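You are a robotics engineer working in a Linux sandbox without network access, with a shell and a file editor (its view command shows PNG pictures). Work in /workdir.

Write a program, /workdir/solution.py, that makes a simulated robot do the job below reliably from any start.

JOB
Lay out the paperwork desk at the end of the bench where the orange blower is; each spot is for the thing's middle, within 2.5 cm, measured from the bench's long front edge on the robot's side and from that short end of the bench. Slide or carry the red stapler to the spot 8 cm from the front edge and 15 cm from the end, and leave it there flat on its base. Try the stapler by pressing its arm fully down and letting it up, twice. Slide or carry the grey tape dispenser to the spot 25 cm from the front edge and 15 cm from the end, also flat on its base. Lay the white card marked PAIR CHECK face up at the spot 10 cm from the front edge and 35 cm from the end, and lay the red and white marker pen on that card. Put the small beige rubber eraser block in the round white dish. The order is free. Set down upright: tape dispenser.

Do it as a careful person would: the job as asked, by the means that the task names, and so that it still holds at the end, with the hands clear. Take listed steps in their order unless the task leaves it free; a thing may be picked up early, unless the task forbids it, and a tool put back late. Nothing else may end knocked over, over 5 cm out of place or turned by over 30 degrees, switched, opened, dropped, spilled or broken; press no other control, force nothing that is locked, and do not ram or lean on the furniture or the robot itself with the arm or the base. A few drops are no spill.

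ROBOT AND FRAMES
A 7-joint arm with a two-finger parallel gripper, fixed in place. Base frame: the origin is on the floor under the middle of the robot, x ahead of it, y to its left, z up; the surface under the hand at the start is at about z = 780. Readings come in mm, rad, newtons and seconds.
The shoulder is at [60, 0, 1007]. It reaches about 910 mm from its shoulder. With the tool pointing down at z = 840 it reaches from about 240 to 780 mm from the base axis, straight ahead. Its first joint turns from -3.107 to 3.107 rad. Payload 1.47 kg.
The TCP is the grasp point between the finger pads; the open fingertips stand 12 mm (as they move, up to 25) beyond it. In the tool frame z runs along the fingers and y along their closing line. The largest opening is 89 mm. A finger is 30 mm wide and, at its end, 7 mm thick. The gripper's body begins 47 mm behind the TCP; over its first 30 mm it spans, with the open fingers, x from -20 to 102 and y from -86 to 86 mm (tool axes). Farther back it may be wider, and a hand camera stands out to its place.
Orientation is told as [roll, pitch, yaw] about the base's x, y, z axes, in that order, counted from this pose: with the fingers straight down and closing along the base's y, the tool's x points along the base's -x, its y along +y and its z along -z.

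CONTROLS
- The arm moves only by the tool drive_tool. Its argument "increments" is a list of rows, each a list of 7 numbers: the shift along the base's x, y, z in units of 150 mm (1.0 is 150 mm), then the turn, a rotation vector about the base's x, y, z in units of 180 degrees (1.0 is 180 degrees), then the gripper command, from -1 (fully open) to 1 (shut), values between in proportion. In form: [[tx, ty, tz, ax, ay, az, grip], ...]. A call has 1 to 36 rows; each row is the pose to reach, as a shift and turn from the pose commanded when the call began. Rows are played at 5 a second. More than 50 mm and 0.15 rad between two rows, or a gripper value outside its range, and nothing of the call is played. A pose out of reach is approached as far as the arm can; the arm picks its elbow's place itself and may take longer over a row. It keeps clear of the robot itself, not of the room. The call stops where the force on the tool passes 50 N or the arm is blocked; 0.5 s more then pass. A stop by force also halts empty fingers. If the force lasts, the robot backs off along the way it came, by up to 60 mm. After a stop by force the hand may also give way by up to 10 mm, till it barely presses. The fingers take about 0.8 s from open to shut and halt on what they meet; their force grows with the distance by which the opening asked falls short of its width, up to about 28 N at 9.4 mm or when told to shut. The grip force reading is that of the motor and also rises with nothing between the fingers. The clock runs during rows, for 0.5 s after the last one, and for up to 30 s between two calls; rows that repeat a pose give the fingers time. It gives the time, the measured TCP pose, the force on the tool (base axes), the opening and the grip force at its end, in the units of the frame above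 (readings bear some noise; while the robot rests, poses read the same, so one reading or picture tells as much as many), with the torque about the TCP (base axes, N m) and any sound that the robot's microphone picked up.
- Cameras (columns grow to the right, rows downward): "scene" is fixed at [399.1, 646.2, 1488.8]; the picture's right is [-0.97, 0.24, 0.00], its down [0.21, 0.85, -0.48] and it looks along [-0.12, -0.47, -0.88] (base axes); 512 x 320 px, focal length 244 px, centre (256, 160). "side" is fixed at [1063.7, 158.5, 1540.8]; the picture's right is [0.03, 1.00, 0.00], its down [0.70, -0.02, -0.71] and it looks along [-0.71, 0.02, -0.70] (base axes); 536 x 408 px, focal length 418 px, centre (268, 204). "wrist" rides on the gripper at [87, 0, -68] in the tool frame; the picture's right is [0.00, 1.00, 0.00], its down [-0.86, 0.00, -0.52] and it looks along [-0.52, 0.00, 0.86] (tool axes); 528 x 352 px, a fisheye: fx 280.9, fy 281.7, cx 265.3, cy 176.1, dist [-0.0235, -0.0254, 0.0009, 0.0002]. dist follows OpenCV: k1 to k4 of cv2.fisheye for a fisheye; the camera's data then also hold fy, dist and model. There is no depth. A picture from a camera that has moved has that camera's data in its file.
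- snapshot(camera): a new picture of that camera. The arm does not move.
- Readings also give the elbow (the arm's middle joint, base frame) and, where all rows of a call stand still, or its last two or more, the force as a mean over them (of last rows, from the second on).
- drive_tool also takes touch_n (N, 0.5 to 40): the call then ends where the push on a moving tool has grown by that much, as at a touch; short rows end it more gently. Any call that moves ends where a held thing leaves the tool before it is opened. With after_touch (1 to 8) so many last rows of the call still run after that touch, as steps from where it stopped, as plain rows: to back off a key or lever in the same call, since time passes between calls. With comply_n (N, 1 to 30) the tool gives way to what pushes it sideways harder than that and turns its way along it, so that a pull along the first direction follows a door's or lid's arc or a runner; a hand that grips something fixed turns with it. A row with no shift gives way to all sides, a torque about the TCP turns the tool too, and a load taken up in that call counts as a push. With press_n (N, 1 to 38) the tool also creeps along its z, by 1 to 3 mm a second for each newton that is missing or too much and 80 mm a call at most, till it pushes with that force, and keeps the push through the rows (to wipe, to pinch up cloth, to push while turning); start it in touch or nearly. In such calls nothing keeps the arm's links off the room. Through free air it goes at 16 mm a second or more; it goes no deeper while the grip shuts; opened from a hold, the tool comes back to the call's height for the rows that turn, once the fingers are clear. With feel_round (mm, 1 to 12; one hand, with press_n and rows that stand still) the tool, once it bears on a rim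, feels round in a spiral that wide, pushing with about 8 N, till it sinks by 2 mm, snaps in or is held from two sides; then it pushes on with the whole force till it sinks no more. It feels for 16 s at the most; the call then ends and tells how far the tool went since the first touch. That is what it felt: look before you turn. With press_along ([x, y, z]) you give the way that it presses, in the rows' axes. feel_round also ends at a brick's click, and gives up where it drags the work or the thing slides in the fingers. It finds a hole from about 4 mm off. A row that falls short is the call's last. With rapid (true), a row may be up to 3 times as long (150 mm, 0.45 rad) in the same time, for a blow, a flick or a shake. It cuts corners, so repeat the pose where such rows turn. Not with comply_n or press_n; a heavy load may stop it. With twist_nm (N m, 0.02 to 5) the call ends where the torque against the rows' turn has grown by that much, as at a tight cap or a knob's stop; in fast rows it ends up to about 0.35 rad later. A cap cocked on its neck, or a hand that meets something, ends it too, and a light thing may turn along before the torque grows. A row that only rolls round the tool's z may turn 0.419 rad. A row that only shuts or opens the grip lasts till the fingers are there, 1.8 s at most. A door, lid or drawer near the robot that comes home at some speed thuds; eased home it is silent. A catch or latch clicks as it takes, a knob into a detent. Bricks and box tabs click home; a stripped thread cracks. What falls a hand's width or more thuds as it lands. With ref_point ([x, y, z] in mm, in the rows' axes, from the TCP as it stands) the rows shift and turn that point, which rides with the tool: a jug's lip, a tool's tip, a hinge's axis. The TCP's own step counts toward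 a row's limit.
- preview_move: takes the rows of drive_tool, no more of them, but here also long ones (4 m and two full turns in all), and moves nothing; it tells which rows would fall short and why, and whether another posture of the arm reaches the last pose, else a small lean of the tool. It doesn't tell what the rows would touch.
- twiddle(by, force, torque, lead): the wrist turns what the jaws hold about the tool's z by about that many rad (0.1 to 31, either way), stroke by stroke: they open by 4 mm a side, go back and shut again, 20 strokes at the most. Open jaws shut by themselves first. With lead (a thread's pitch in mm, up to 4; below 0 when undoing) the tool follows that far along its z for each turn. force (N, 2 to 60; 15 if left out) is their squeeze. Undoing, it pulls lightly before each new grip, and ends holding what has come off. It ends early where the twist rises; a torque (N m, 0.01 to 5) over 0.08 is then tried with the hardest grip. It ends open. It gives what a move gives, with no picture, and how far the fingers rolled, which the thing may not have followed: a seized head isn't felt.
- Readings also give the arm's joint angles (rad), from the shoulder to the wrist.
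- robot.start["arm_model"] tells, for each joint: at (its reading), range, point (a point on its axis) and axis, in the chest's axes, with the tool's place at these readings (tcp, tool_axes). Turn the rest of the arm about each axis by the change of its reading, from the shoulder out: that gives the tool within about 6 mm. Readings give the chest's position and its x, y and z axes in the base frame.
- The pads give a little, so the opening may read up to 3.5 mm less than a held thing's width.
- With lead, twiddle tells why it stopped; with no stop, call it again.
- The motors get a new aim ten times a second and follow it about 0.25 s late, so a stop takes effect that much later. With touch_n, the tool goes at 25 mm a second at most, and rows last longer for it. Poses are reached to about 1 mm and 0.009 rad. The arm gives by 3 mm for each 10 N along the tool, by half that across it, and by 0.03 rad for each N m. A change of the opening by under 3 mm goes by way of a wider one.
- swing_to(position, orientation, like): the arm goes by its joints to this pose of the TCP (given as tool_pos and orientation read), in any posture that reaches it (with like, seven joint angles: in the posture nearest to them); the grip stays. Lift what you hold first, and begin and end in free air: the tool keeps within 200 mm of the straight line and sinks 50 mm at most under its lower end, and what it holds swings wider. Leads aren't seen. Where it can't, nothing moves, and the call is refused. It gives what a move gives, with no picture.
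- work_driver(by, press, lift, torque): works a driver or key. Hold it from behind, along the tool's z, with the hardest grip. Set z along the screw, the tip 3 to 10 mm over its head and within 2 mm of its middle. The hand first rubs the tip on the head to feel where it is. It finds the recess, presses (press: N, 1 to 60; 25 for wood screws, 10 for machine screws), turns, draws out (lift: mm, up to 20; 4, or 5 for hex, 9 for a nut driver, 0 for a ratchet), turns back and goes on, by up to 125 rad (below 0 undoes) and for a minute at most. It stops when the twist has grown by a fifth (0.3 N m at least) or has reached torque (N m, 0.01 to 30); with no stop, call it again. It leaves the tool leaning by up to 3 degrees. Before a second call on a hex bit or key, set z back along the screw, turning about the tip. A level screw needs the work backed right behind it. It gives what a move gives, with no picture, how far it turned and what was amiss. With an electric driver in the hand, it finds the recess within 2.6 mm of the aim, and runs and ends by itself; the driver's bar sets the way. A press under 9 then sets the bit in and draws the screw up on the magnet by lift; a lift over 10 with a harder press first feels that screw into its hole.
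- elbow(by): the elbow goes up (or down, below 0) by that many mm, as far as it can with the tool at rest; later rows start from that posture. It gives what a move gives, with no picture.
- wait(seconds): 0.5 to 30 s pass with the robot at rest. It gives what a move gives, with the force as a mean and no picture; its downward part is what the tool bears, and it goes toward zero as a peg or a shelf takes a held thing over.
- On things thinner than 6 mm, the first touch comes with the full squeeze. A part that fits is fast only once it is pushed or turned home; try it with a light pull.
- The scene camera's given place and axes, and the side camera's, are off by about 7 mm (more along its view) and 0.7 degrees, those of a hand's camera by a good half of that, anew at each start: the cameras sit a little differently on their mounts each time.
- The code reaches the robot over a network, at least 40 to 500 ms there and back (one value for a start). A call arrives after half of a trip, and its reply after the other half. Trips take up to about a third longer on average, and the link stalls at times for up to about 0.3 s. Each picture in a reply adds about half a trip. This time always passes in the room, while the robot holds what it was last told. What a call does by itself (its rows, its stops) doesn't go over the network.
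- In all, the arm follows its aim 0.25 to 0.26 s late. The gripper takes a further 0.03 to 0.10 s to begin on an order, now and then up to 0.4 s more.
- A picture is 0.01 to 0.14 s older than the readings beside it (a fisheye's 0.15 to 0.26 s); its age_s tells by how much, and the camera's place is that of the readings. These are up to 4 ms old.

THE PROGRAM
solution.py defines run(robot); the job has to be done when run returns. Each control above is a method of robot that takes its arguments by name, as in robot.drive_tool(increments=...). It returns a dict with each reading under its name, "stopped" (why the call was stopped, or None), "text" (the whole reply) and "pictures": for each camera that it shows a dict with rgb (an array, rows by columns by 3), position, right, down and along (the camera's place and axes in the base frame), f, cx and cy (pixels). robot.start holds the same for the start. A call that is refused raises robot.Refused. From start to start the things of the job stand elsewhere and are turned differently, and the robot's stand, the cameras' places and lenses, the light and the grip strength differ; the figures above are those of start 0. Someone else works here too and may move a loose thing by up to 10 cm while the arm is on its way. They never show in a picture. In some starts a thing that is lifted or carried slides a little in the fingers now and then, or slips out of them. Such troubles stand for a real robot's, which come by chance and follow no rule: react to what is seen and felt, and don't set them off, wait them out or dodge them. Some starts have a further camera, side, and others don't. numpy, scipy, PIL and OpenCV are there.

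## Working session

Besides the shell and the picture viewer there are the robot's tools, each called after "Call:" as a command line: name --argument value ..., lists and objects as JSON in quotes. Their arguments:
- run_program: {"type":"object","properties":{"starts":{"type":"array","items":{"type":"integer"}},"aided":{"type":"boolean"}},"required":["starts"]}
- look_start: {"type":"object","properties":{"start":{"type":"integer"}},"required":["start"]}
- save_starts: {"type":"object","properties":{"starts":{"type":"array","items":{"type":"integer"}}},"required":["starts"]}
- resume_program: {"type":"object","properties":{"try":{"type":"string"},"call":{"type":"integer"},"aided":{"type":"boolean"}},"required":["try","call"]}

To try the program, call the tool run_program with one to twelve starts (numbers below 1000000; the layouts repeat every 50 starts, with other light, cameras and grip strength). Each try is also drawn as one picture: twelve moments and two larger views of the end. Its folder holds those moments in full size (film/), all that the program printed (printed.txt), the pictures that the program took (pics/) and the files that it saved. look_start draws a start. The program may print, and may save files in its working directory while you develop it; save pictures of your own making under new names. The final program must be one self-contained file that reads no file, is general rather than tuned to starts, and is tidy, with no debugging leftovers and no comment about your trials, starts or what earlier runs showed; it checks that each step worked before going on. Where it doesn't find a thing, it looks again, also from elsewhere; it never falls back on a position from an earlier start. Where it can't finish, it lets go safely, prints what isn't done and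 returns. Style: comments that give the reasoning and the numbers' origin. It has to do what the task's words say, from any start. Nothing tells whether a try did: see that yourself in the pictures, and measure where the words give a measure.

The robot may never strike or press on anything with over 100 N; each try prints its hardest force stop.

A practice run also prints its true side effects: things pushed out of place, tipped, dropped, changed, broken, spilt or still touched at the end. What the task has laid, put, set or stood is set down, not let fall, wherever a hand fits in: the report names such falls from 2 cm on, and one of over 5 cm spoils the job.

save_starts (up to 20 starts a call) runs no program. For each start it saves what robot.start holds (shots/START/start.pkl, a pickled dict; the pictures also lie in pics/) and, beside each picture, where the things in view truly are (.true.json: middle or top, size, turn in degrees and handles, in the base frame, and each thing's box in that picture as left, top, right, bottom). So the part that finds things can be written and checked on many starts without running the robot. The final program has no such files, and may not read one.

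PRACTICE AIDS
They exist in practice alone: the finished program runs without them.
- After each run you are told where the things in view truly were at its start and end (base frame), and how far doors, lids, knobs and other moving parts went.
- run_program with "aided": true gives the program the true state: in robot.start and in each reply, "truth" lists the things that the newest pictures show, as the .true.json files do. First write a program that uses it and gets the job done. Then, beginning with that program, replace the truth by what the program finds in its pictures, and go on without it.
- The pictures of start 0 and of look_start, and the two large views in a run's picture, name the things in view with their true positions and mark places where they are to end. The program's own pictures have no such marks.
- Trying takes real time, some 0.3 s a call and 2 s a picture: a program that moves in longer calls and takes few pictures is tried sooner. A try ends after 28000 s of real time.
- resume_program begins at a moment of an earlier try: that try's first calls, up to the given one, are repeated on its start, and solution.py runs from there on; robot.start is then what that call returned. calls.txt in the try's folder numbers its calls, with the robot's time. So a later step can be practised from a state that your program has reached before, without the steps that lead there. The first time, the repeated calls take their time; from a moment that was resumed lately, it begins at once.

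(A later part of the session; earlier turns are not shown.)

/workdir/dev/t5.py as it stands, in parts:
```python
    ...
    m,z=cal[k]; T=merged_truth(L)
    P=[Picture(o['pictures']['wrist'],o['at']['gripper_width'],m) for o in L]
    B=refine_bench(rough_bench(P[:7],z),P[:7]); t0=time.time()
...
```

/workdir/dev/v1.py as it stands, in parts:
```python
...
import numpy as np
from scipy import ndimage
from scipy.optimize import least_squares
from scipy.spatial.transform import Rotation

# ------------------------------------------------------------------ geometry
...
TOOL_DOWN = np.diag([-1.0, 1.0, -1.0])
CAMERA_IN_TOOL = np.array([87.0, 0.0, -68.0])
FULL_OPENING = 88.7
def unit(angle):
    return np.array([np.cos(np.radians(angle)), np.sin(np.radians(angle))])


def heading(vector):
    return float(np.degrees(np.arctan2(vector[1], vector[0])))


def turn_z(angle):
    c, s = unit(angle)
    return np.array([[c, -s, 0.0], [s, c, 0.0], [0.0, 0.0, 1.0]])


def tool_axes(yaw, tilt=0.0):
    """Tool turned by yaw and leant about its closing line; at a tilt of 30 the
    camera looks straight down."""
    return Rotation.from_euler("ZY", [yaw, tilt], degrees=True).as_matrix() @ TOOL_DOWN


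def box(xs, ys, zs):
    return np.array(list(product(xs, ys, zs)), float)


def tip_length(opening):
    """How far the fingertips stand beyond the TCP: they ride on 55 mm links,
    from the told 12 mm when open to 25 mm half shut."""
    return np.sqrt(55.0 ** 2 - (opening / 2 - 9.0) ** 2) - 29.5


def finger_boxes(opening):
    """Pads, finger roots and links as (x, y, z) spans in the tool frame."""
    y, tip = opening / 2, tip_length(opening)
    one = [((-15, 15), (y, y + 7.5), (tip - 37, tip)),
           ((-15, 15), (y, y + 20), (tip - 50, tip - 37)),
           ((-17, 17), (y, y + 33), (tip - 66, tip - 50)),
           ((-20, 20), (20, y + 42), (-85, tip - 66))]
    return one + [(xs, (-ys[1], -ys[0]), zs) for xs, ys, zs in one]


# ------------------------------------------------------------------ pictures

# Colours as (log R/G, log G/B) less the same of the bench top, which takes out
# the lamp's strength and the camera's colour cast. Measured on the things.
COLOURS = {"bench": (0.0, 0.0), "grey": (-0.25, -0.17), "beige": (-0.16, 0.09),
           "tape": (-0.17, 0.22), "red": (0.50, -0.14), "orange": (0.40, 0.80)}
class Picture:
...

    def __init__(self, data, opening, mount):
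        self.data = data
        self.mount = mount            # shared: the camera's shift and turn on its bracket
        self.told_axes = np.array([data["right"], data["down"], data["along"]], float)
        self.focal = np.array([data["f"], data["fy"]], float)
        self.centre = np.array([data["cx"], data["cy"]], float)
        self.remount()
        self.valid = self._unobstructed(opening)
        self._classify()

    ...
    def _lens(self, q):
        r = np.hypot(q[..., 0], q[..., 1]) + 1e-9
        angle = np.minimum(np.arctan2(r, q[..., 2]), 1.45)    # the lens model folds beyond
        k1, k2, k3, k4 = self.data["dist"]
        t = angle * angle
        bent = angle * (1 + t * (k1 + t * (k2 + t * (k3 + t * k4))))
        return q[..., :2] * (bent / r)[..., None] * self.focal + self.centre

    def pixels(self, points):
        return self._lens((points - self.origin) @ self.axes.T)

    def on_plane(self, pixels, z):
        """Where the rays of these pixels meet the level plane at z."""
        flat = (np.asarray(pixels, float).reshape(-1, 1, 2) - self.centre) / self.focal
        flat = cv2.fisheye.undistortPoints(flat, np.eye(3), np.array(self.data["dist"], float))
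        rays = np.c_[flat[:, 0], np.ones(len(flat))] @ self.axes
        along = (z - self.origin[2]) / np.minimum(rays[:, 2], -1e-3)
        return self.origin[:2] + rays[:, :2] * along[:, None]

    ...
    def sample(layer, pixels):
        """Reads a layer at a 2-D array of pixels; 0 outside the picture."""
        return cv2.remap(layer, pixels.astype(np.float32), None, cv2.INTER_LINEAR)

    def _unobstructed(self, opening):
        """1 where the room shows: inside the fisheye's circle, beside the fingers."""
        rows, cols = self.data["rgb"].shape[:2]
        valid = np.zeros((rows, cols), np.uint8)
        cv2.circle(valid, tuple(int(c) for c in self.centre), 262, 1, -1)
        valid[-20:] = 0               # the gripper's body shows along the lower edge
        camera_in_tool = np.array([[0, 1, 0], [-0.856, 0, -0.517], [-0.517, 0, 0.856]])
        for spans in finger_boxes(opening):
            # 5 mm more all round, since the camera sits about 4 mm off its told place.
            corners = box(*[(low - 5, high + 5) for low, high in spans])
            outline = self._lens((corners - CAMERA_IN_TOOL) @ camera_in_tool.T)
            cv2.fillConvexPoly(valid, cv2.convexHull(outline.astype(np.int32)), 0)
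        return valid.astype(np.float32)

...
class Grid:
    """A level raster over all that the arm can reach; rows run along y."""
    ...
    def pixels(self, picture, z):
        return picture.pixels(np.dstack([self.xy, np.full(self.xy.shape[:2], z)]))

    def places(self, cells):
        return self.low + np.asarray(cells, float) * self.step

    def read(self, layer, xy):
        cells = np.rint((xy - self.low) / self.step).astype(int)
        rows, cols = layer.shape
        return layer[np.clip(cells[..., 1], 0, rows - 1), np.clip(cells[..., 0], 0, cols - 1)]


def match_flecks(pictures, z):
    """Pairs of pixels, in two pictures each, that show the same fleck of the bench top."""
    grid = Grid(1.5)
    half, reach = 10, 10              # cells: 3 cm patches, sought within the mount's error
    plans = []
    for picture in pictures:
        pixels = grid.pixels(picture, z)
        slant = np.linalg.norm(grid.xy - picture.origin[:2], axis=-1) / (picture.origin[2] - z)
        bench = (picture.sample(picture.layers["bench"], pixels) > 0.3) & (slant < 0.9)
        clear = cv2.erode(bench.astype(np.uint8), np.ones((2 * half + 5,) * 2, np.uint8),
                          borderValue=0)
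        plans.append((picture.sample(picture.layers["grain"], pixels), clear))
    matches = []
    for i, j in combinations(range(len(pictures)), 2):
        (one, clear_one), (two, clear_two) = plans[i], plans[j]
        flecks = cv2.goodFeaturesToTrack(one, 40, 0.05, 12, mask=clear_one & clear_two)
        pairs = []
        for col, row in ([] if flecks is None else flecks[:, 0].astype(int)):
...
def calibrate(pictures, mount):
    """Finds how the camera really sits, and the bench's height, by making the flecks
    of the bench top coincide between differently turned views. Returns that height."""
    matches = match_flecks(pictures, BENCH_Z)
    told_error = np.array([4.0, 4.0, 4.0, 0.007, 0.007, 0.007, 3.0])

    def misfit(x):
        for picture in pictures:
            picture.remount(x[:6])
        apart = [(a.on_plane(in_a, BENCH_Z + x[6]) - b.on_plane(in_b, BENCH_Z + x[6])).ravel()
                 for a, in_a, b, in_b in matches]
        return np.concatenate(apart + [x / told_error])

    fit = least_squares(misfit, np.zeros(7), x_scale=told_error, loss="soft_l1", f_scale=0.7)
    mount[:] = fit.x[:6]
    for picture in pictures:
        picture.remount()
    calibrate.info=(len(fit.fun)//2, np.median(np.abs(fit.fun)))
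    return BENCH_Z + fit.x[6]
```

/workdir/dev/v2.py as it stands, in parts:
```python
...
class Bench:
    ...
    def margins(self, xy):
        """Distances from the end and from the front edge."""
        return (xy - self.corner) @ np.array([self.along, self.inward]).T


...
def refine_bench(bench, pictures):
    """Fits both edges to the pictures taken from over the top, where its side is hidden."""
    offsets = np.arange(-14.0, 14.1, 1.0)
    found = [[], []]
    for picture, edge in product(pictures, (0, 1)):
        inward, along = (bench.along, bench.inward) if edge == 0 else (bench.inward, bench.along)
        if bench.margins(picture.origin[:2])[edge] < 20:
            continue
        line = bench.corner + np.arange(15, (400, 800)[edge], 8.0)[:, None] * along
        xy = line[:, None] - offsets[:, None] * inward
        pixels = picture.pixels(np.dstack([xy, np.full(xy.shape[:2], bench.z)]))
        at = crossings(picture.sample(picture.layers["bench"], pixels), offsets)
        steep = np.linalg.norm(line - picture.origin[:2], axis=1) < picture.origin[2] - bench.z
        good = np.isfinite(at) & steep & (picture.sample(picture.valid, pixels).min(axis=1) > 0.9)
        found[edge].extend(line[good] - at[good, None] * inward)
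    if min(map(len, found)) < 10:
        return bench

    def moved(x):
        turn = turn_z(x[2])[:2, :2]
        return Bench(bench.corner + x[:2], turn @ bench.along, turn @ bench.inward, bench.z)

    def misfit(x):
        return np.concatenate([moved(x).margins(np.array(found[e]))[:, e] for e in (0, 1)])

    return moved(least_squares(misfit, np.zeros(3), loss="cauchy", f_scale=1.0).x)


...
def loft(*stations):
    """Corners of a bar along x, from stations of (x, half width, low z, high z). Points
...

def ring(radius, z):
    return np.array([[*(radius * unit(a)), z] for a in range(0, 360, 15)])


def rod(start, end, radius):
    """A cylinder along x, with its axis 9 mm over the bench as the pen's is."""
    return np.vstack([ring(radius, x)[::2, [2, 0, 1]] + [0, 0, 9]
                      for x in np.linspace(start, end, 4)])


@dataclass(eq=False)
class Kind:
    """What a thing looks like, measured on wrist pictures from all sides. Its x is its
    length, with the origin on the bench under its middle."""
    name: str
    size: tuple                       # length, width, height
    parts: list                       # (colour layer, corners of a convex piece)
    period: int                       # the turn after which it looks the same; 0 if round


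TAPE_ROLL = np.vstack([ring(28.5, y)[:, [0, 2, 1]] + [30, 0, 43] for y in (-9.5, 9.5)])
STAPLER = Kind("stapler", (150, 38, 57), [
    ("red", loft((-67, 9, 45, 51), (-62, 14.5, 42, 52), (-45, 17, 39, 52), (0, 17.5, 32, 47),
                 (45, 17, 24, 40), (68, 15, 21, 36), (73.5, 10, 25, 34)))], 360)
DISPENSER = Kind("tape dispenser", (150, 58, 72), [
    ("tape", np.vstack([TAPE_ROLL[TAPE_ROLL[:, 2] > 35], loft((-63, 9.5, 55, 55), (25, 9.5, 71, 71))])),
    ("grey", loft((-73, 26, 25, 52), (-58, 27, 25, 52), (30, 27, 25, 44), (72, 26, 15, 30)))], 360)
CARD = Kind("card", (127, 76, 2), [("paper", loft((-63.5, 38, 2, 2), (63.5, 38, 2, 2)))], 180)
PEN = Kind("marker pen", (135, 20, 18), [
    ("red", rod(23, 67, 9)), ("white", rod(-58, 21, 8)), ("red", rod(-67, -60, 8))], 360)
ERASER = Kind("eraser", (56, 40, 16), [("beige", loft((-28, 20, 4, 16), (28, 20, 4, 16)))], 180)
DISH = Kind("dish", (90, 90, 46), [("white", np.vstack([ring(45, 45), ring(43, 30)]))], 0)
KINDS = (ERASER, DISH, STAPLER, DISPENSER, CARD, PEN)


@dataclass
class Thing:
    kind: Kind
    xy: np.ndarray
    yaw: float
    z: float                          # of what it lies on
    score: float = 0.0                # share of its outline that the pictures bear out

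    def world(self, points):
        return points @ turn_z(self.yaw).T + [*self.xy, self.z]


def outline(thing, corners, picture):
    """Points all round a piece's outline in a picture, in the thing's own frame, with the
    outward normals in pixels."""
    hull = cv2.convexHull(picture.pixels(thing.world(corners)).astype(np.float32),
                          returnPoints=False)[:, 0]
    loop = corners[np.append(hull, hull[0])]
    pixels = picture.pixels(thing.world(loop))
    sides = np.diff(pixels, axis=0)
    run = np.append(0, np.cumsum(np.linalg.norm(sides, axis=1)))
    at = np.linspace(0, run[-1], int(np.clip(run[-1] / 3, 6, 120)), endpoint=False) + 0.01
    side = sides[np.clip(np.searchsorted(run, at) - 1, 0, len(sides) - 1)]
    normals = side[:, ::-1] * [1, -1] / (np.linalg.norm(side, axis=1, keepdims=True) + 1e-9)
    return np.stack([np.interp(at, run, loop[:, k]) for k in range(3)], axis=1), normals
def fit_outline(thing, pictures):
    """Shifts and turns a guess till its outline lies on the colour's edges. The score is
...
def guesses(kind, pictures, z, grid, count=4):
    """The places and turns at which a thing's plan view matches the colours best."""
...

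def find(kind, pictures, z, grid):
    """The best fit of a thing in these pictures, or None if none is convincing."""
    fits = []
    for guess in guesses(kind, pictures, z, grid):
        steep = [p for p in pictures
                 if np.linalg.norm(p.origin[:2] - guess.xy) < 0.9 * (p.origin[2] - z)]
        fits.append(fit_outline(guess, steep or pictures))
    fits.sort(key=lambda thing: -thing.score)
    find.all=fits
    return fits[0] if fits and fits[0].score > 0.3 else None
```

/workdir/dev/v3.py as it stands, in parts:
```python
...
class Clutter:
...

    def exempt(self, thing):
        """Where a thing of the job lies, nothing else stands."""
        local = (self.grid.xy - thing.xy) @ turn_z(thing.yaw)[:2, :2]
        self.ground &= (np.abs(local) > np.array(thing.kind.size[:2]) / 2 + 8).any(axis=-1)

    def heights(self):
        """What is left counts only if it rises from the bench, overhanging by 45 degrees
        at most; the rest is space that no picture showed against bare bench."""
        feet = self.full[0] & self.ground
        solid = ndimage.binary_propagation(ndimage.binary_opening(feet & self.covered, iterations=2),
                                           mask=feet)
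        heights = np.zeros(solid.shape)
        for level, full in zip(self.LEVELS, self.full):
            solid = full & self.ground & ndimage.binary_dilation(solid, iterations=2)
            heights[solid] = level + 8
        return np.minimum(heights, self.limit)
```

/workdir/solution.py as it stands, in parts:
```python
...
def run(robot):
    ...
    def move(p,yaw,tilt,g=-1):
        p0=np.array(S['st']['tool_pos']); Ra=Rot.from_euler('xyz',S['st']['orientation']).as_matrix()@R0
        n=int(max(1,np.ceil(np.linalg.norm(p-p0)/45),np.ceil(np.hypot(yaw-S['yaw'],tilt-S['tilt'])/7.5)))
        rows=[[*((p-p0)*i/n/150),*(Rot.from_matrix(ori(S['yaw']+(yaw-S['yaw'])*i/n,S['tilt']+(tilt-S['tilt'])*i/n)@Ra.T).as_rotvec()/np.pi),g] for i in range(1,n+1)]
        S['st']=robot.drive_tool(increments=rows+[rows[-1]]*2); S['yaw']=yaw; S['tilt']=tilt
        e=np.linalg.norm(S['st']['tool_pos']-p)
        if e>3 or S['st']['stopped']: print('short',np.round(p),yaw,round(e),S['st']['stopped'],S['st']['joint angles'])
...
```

View /workdir/view/a.png

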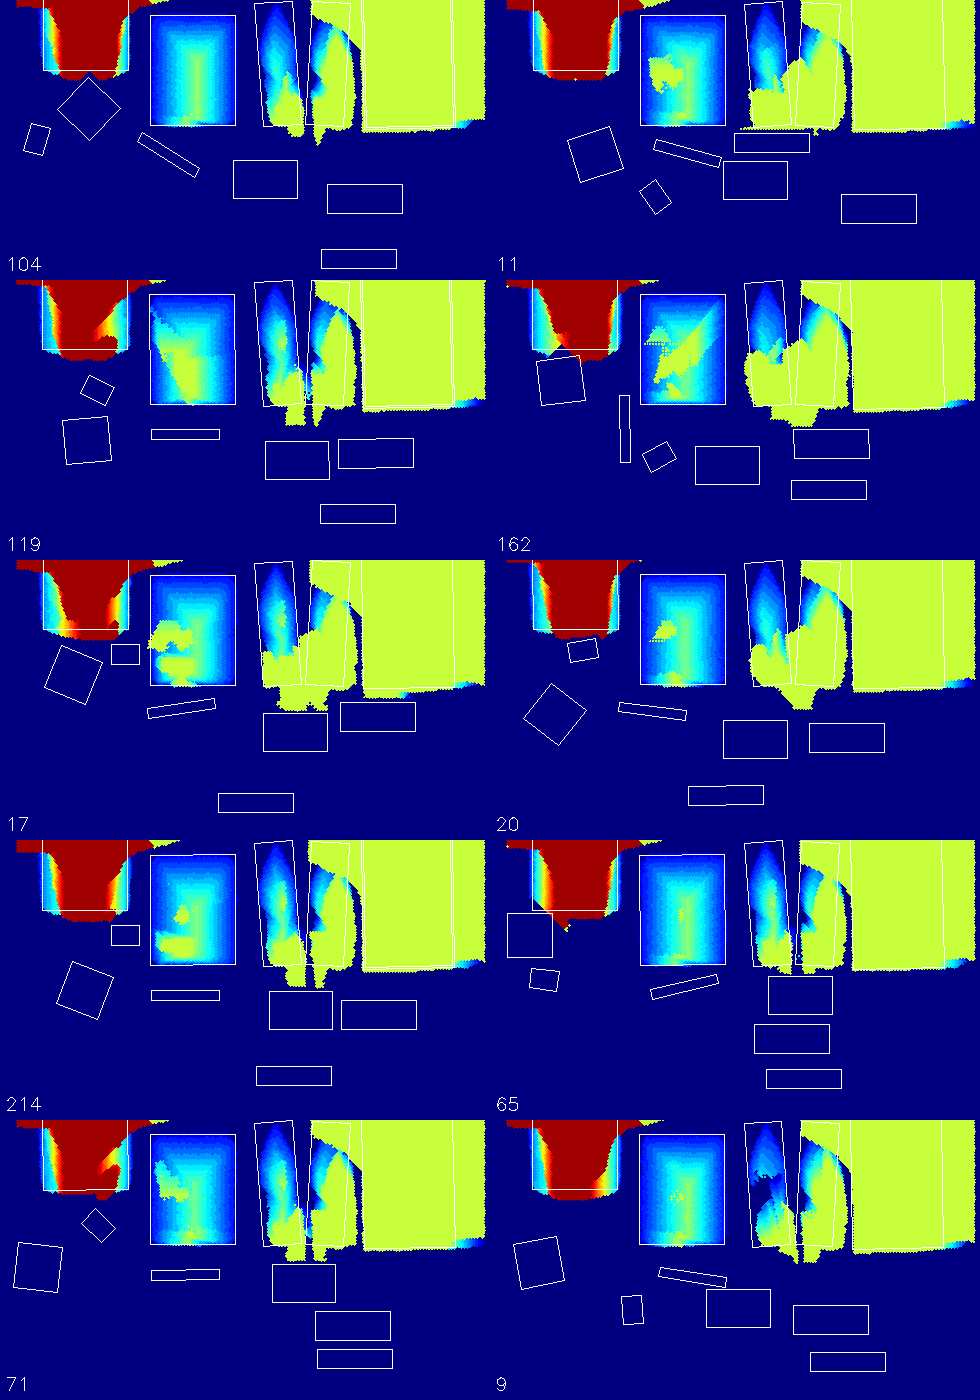

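```bash
cd /workdir/dev
python - <<'E'
s=open('v1.py').read()
s=s.replace("from scipy.optimize import least_squares\n","from scipy.optimize import least_squares\nfrom scipy.sparse.csgraph import dijkstra\n").replace("from scipy import ndimage\n","from scipy import ndimage, sparse\n")
s=s.replace('''def turn_z(angle):''','''def wrap(angle, period=360):
    return (angle + period / 2) % period - period / 2


def distance(a, b):
    return np.linalg.norm(a - b, axis=-1)


def turn_z(angle):''')
a=s.index("def finger_boxes"); b=s.index("# ------------------------------------------------------------------ pictures")
s=s[:a]+'''def finger_boxes(opening):
    """Pad, root and two links of the finger on the tool's +y side, as (x, y, z) spans in
    the tool frame: from the told sizes and from pictures of the hand."""
    y, tip = opening / 2, tip_length(opening)
    return [((-15, 15), (y, y + 7.5), (tip - 37, tip)),
            ((-15, 15), (y, y + 20), (tip - 50, tip - 37)),
            ((-17, 17), (y, y + 33), (tip - 66, tip - 50)),
            ((-20, 20), (20, y + 42), (-85, tip - 66))]


# The palm with the camera's bracket, and the body behind them.
PALM_BOXES = [((-20, 104), (0, 20), (-100, -47)), ((-38, 38), (0, 55), (-150, -72))]


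'''+s[b:]
a=s.index("        for spans in finger_boxes(opening):"); b=s.index("        return valid.astype(np.float32)")
s=s[:a]+'''        for spans, side in product(finger_boxes(opening), (1, -1)):
            corners = box(*[(low - 4, high + 4) for low, high in spans]) * [1, side, 1]
            outline = self._lens((corners - CAMERA_IN_TOOL) @ camera_in_tool.T - self.mount[:3])
            cv2.fillConvexPoly(valid, cv2.convexHull(outline.astype(np.int32)), 0)
        if held is not None:
            cv2.fillConvexPoly(valid, cv2.convexHull(self.pixels(held).astype(np.int32)), 0)
'''+s[b:]
s=s.replace("def __init__(self, data, opening, mount):","def __init__(self, data, opening, mount, held=None):").replace("self._unobstructed(opening)","self._unobstructed(opening, held)").replace("def _unobstructed(self, opening):","def _unobstructed(self, opening, held):")
s=s.replace('''"""1 where the room shows: inside the fisheye's circle, beside the fingers."""''','''"""1 where the room shows: inside the fisheye's circle, beside the fingers and
        beside the corners of what they hold."""''')
s=s.replace("    calibrate.info=(len(fit.fun)//2, np.median(np.abs(fit.fun)))\n","")
s=s.replace('''    def read(self, layer, xy):
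        cells = np.rint((xy - self.low) / self.step).astype(int)
        rows, cols = layer.shape
        return layer[np.clip(cells[..., 1], 0, rows - 1), np.clip(cells[..., 0], 0, cols - 1)]
''','''    def cells(self, xy):
        """(rows, columns) of the cells nearest to these places."""
        cells = np.rint((xy - self.low) / self.step).astype(int)
        rows, cols = self.xy.shape[:2]
        return np.clip(cells[..., 1], 0, rows - 1), np.clip(cells[..., 0], 0, cols - 1)

    def heights(self, points):
        """The highest of the points in each cell; -1000 where there is none."""
        heights = np.full(self.xy.shape[:2], -1000.0)
        inside = ((points[:, :2] > self.low) & (points[:, :2] < self.xy[-1, -1])).all(axis=1)
        np.maximum.at(heights, self.cells(points[inside, :2]), points[inside, 2])
        return heights
''')
open('v1.py','w').write(s)

s=open('v2.py').read()
s=s.replace('''    period: int                       # the turn after which it looks the same; 0 if round
''','''    period: int                       # the turn after which it looks the same; 0 if round
    sure: float                       # a fit's least score; look-alikes stay under it
    body: np.ndarray                  # points all over its top, for keeping clear of it
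''')
s=s.replace('''@dataclass(eq=False)
class Kind:''','''def tops(*blocks):
    """Points 4 mm apart on blocks of (from x, to x, half width, height)."""
    def spread(low, high):
        return np.linspace(low, high, int((high - low) / 4) + 2)
    return np.vstack([box(spread(a, b), spread(-half, half), [top]) for a, b, half, top in blocks])


@dataclass(eq=False)
class Kind:''')
a=s.index("STAPLER = Kind("); b=s.index("KINDS = ")
s=s[:a]+'''STAPLER = Kind(
    "stapler", (150, 38, 57),
    [("red", loft((-67, 9, 45, 51), (-62, 14.5, 42, 52), (-45, 17, 39, 52), (0, 17.5, 32, 47),
                  (45, 17, 24, 40), (68, 15, 21, 36), (73.5, 10, 25, 34)))],
    360, 0.55, tops((-75, 0, 19, 57), (0, 75, 19, 50)))
DISPENSER = Kind(
    "tape dispenser", (150, 58, 72),
    [("tape", np.vstack([TAPE_ROLL[TAPE_ROLL[:, 2] > 35],
                         loft((-63, 9.5, 55, 55), (25, 9.5, 71, 71))])),
     ("grey", loft((-73, 26, 25, 52), (-58, 27, 25, 52), (30, 27, 25, 44), (72, 26, 15, 30)))],
    360, 0.42, tops((-75, -55, 29, 54), (-55, 75, 29, 46), (-60, -15, 10, 64), (-15, 58, 10, 72)))
CARD = Kind("card", (127, 76, 2), [("paper", loft((-63.5, 38, 2, 2), (63.5, 38, 2, 2)))],
            180, 0.55, tops((-63.5, 63.5, 38, 2)))
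PEN = Kind("marker pen", (135, 20, 18),
           [("red", rod(23, 67, 9)), ("white", rod(-58, 21, 8)), ("red", rod(-67, -60, 8))],
           360, 0.4, tops((-67.5, 67.5, 9, 18)))
ERASER = Kind("eraser", (56, 40, 16), [("beige", loft((-28, 20, 4, 16), (28, 20, 4, 16)))],
              180, 0.5, tops((-28, 28, 20, 16)))
DISH = Kind("dish", (90, 90, 46), [("white", np.vstack([ring(45, 45), ring(43, 30)]))],
            0, 0.56, np.vstack([ring(radius, 46, 5) for radius in range(5, 46, 5)]))
'''+s[b:]
s=s.replace('''def ring(radius, z):
    return np.array([[*(radius * unit(a)), z] for a in range(0, 360, 15)])''','''def ring(radius, z, step=15):
    return np.array([[*(radius * unit(a)), z] for a in range(0, 360, step)])''')
s=s.replace('''        return points @ turn_z(self.yaw).T + [*self.xy, self.z]
''','''        return points @ turn_z(self.yaw).T + [*self.xy, self.z]

    def body(self):
        return self.world(self.kind.body)

    def gap(self, xy):
        """Distance of places from its outline in plan; below 0 inside."""
        if not self.kind.period:
            return distance(xy, self.xy) - self.kind.size[0] / 2
        beyond = np.abs((xy - self.xy) @ turn_z(self.yaw)[:2, :2]) - np.array(self.kind.size[:2]) / 2
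        return np.linalg.norm(np.maximum(beyond, 0), axis=-1) + np.minimum(beyond.max(axis=-1), 0)

    def gap_to(self, other):
        return self.gap(other.body()[:, :2]).min()
''')
a=s.index("def find(")
s=s[:a]+'''def find(kind, pictures, z, grid, expected=()):
    """The best fit of a thing in these pictures, or None if none is convincing."""
    fits = []
    for guess in [*expected, *guesses(kind, pictures, z, grid)]:
        steep = [p for p in pictures if p.slant(guess.xy, z) < 0.9]
        fits.append(fit_outline(guess, steep or pictures))
    best = max(fits, key=lambda thing: thing.score, default=None)
    return best if best and best.score >= kind.sure else None
'''
s=s.replace("slant = np.linalg.norm(grid.xy - picture.origin[:2], axis=-1) / (picture.origin[2] - z)\n        weight = (1 + slant.astype(np.float32) ** 2) ** -3","weight = (1 + picture.slant(grid.xy, z).astype(np.float32) ** 2) ** -3")
s=s.replace("steep = np.linalg.norm(line - picture.origin[:2], axis=1) < picture.origin[2] - bench.z","steep = picture.slant(line, bench.z) < 1")
open('v2.py','w').write(s)

s=open('v1.py').read()
s=s.replace('''    def on_plane(self''','''    def slant(self, xy, z):
        """Tangent of the angle off the vertical at which these places are seen."""
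        return distance(xy, self.origin[:2]) / (self.origin[2] - z)

    def on_plane(self''')
s=s.replace('''        slant = np.linalg.norm(grid.xy - picture.origin[:2], axis=-1) / (picture.origin[2] - z)
        bench = (picture.sample(picture.layers["bench"], pixels) > 0.3) & (slant < 0.9)
''','''        bench = picture.sample(picture.layers["bench"], pixels) > 0.3
        bench &= picture.slant(grid.xy, z) < 0.9
''')
open('v1.py','w').write(s)

s=open('v3.py').read()
a=s.index("    def exempt(")
s=s[:a]+'''    def exempt(self, thing):
        """Where a thing of the job lies, nothing else stands."""
        self.ground &= thing.gap(self.grid.xy) > 8

    def points(self):
        """The tops of what is left. It counts only if it rises from a covered part of the
        bench and overhangs that by 45 degrees and 16 mm at most; the rest is space that
        no picture happened to show against bare bench."""
        feet = self.full[0] & self.ground
        solid = ndimage.binary_propagation(
            ndimage.binary_opening(feet & self.covered, iterations=2), mask=feet)
        near = ndimage.binary_dilation(solid, iterations=4) & self.ground
        heights = np.zeros(solid.shape)
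        for level, full in zip(self.LEVELS, self.full):
            solid = full & near & ndimage.binary_dilation(solid, iterations=2)
            heights[solid] = level + 8
        heights = np.minimum(heights, self.limit)
        return np.c_[self.grid.xy[heights > 0], self.bench.z + heights[heights > 0]]
'''
open('v3.py','w').write(s)
E
cat > v4.py <<'E'
from v3 import *
# ----------------------------------------------------------------------- arm

SHOULDER = np.array([60.0, 0.0, 1007.0])


class Trouble(Exception):
    """A step can't be done."""


@dataclass
class Pose:
    xyz: np.ndarray
    yaw: float
    tilt: float = 0.0

    def __post_init__(self):
        self.axes = tool_axes(self.yaw, self.tilt)

    @staticmethod
    def of_camera(xy, z, yaw, tilt):
        return Pose(np.append(xy, z) - tool_axes(yaw, tilt) @ CAMERA_IN_TOOL, yaw, tilt)

    def raised(self, by):
        return replace(self, xyz=self.xyz + [0, 0, by])

    def backed_to(self, z):
        """Drawn back along the fingers till the TCP is at this height."""
        return replace(self, xyz=self.xyz + self.axes[:, 2] * (z - self.xyz[2]) / self.axes[2, 2])

    def twist(self):
        """The wrist's last joint is at mid-range when the camera faces away from the robot."""
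        return self.yaw - heading(self.xyz) + 180

    def strain(self):
        """0 for an easy pose, over 100 for one that the arm can't take. The wrist, 247 mm
        behind the TCP, gets 712 mm from the shoulder, and twists by about 160 degrees."""
        stretch = distance(self.xyz - 247 * self.axes[:, 2], SHOULDER)
        twist = abs(self.twist())
        return (max(0, stretch - 675) / 4 + max(0, twist - 105) / 6
                + 200 * (stretch > 702 or twist > 155))

    def clearance(self, points, boxes):
        """Least gap between the points and boxes of the hand that come in along the
        fingers. The boxes are taken as solid from one side of the hand to the other."""
        x, y, z = ((points - self.xyz) @ self.axes).T
        y = np.abs(y)
        return min(np.max([xs[0] - x, x - xs[1], y - ys[1], z - zs[1]], axis=0).min(initial=99)
                   for xs, ys, zs in boxes)


def hand_boxes(opening):
    return finger_boxes(opening) + PALM_BOXES


class Arm:
    def __init__(self, robot):
        self.robot = robot
        self.state = robot.start
        self.grip = -1.0

    @property
    def pose(self):
        _, tilt, yaw = np.degrees(self.state["orientation"])
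        pose = Pose(np.array(self.state["tool_pos"], float), yaw, tilt)
        return replace(pose, yaw=yaw - pose.twist() + wrap(pose.twist()))

    @property
    def opening(self):
        return self.state["gripper_width"]

    def drive(self, rows, **options):
        self.state = self.robot.drive_tool(increments=[[*row, self.grip] for row in rows], **options)
        return not self.state["stopped"]

    def follow(self, poses, step=40.0, **options):
        """Goes through the poses, step mm a row. False if the robot stopped on the way."""
        path, last = [], self.pose
        for pose in poses:
            # Under 5 degrees a row keeps a call's whole turn under half a circle.
            turn = np.hypot(pose.yaw - last.yaw, pose.tilt - last.tilt)
            count = int(max(distance(pose.xyz, last.xyz) / step, turn / 4.9)) + 1
            path += [Pose(last.xyz + share * (pose.xyz - last.xyz),
                          last.yaw + share * (pose.yaw - last.yaw),
                          last.tilt + share * (pose.tilt - last.tilt))
                     for share in np.arange(1, count + 1) / count]
            last = pose
        for first in range(0, len(path), 34):
            now = Rotation.from_euler("xyz", self.state["orientation"]).as_matrix() @ TOOL_DOWN
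            rows = [[*(pose.xyz - self.state["tool_pos"]) / 150,
                     *Rotation.from_matrix(pose.axes @ now.T).as_rotvec() / np.pi]
                    for pose in path[first:first + 34]]
            # The arm lags by 0.25 s and a picture by as much again: two rows of rest.
            if not self.drive(rows + rows[-1:] * 2, **options):
                return False
        return True

    def go(self, pose, step=40.0, **options):
        """Goes to a pose, and once more if it ended short. True if it got there."""
        arrived = self.follow([pose], step, **options)
        if arrived and distance(self.pose.xyz, pose.xyz) > 1.5:
            arrived = self.follow([pose], step, **options)
        return arrived and distance(self.pose.xyz, pose.xyz) < 5

    def set_opening(self, opening):
        self.grip = float(np.clip(1 - 2 * opening / FULL_OPENING, -1, 1))
        self.drive([[0.0] * 6] * 3)


# ------------------------------------------------------------------ planning


@dataclass
class Grip:
    """A way to put the fingers on a thing, in the thing's own frame."""
    x: float                          # along its length
    tips: float                       # height of the fingertips over its base
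    width: float                      # the opening while they work
    opening: float                    # the opening on the way in and out
    cost: float                       # how much worse than the best way, as mm of clearance
    turn: float = 0.0                 # of the tool against the thing
    tilt: float = 0.0
    firm: bool = True                 # False: only good for getting it out of a corner

    def pose(self, thing):
        """The lower corner of a leaning fingertip counts for the height, and the point
        12 mm up the pad for the place."""
        yaw, lean = thing.yaw + self.turn, np.radians(self.tilt)
        height = self.tips + 15 * abs(np.sin(lean)) + 12 * np.cos(lean)
        pad = thing.world(np.array([self.x, 0.0, height]))
        return Pose(pad - (tip_length(self.width) - 12) * tool_axes(yaw, self.tilt)[:, 2],
                    yaw, self.tilt)


def variants(grips, turns=(0, 180), tilts=(0,)):
    return [replace(grip, turn=grip.turn + turn, tilt=tilt, cost=grip.cost + abs(tilt) / 8)
            for grip, turn, tilt in product(grips, turns, tilts)]


LEANS = (0, 12, 24, 34, -12)
ALL_ROUND = range(0, 360, 15)
# Low, in the middle and with 7 mm to spare beside each finger is best. The other grips
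# are for things that stand close to their neighbours.
GRIPS = {
    STAPLER: variants([Grip(x, tips, 36, 36 + spare, abs(x) / 8 + (tips > 10) * 4 + (14 - spare) / 2)
                       for x in (0, -18, 18, -36, 36, -54, 54) for tips in (5, 22)
                       for spare in (14, 9)], tilts=LEANS),
    DISPENSER: variants([Grip(x, tips, 58, 58 + spare, abs(x) / 3 + (tips - 12) / 4 + (14 - spare) / 2,
                              firm=abs(x) < 20)
                         for x in (0, -14, 14, -45, 45) for tips in (12, 20, 28)
                         for spare in (14, 9)]
                        + [Grip(26, 49, 19, 34, 16, firm=False)], tilts=LEANS),
    PEN: variants([Grip(x, 2.5, 16, 34, abs(x) / 5) for x in (0, -15, 15, -30, 30)], tilts=(0, 15)),
    # Only when held by its narrow side does the eraser fit into the dish with the fingers.
    ERASER: variants([Grip(0, 3, 40, 56, 0), Grip(0, 6, 40, 49, 4),
                      Grip(0, 3, 56, 70, 12, turn=90, firm=False)]),
    # The card is too thin to pinch: shut fingers press on it and slide it.
    CARD: variants([Grip(0, 2, 0, 0, 0)], ALL_ROUND),
    # Fingers spread inside the dish, above an eraser on its floor, drag it.
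    DISH: variants([Grip(0, 29, 56, 38, 0)], ALL_ROUND),
}
# Near the front of the stapler's arm, where its top is 57 mm high.
PRESSES = variants([Grip(-41, 57, 0, 0, 0)], (0, 90, 180, 270))


def crowding(clearance):
    """Cost of a gap: none from 12 mm on, and steep below the 3 mm that fits may be off."""
    return max(0, 12 - clearance) * 0.7 + max(0, 3 - clearance) * 2


def underside(thing, grip):
    """Points under the hand and the thing that it holds."""
    pose = grip.pose(thing)
    hand = np.vstack([tops((*xs, ys[1], zs[1])) for xs, ys, zs in hand_boxes(grip.width)])
    return np.vstack([hand @ pose.axes.T + pose.xyz, thing.world(thing.kind.body * [1, 1, 0])])


def plan_route(bench, obstacles, thing, goal, grip, toll):
    """The cheapest way for a held thing to its goal, as (xy, yaw, lift needed) every 15 mm.
    It turns at one place. Each mm that it must be lifted adds toll to the cost of a mm of
    the way, and obstacles close beside it or the bench's edge add some too."""
    ends = np.array([thing.xy, goal.xy])
    grid = Grid(5.0, ends.min(axis=0) - 260, ends.max(axis=0) + 260)
    heights = grid.heights(obstacles - [0, 0, bench.z])
    margin = bench.margins(grid.xy).min(axis=-1)
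    patch = Grid(grid.step, (-150, -150), (151, 151))

    def lift_needed(yaw):
        below = underside(replace(thing, xy=np.zeros(2), yaw=yaw, z=0.0), grip)
        shape = patch.heights(-below)     # mirrored, as a dilation wants it
        return np.maximum(0, ndimage.grey_dilation(heights, footprint=shape > -1000, structure=shape))

    def price(lift):
        return (1 + toll * (lift + 0.3 * ndimage.maximum_filter(lift, size=7))
                + 3 * (margin < 50) + 100 * (margin < 15))

    def spread(lift, source):
        index = np.arange(lift.size).reshape(lift.shape)
        cost = price(lift).ravel()
        one, two, length = [], [], []
        for a, b, long in ((index[1:], index[:-1], 1), (index[:, 1:], index[:, :-1], 1),
                           (index[1:, 1:], index[:-1, :-1], 1.414),
                           (index[1:, :-1], index[:-1, 1:], 1.414)):
            one.append(a.ravel())
            two.append(b.ravel())
            length.append(long * (cost[one[-1]] + cost[two[-1]]) / 2)
        graph = sparse.csr_matrix((np.hstack(length), (np.hstack(one), np.hstack(two))),
                                  shape=(lift.size,) * 2)
        return dijkstra(graph, False, index[grid.cells(source)], return_predecessors=True)

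    def trace(before, cell):
        cells = [cell]
        while before[cells[-1]] >= 0:
            cells.append(before[cells[-1]])
        return cells

    yaws = np.linspace(thing.yaw, goal.yaw, int(abs(goal.yaw - thing.yaw) / 15) + 2)
    lifts = [lift_needed(yaw) for yaw in yaws]
    turning = np.max(lifts, axis=0)
    (out, to_start), (home, to_goal) = spread(lifts[0], thing.xy), spread(lifts[-1], goal.xy)
    corner = np.argmin(out + home + 10 * price(turning).ravel())
    first, second = trace(to_start, corner)[::-1], trace(to_goal, corner)
    turn = [corner] * len(yaws)
    xy = grid.xy.reshape(-1, 2)[first + turn + second]
    xy[0], xy[-1] = ends
    yaw = np.r_[[thing.yaw] * len(first), yaws, [goal.yaw] * len(second)]
    lift = np.r_[lifts[0].ravel()[first], turning.ravel()[turn], lifts[-1].ravel()[second]]
    # At both ends the hand is known to fit, whatever the coarse raster says.
    lift[(distance(xy, ends[0]) < 14) | (distance(xy, ends[1]) < 14)] = 0
    lift = ndimage.maximum_filter1d(lift, 11)
    xy[2:-2] = ndimage.uniform_filter1d(xy, 5, axis=0)[2:-2]
    return [(xy[k], yaw[k], lift[k]) for k in [*range(0, len(xy) - 2, 3), -1]]
E
python -c "import v4"
```

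```text
(no output)
```

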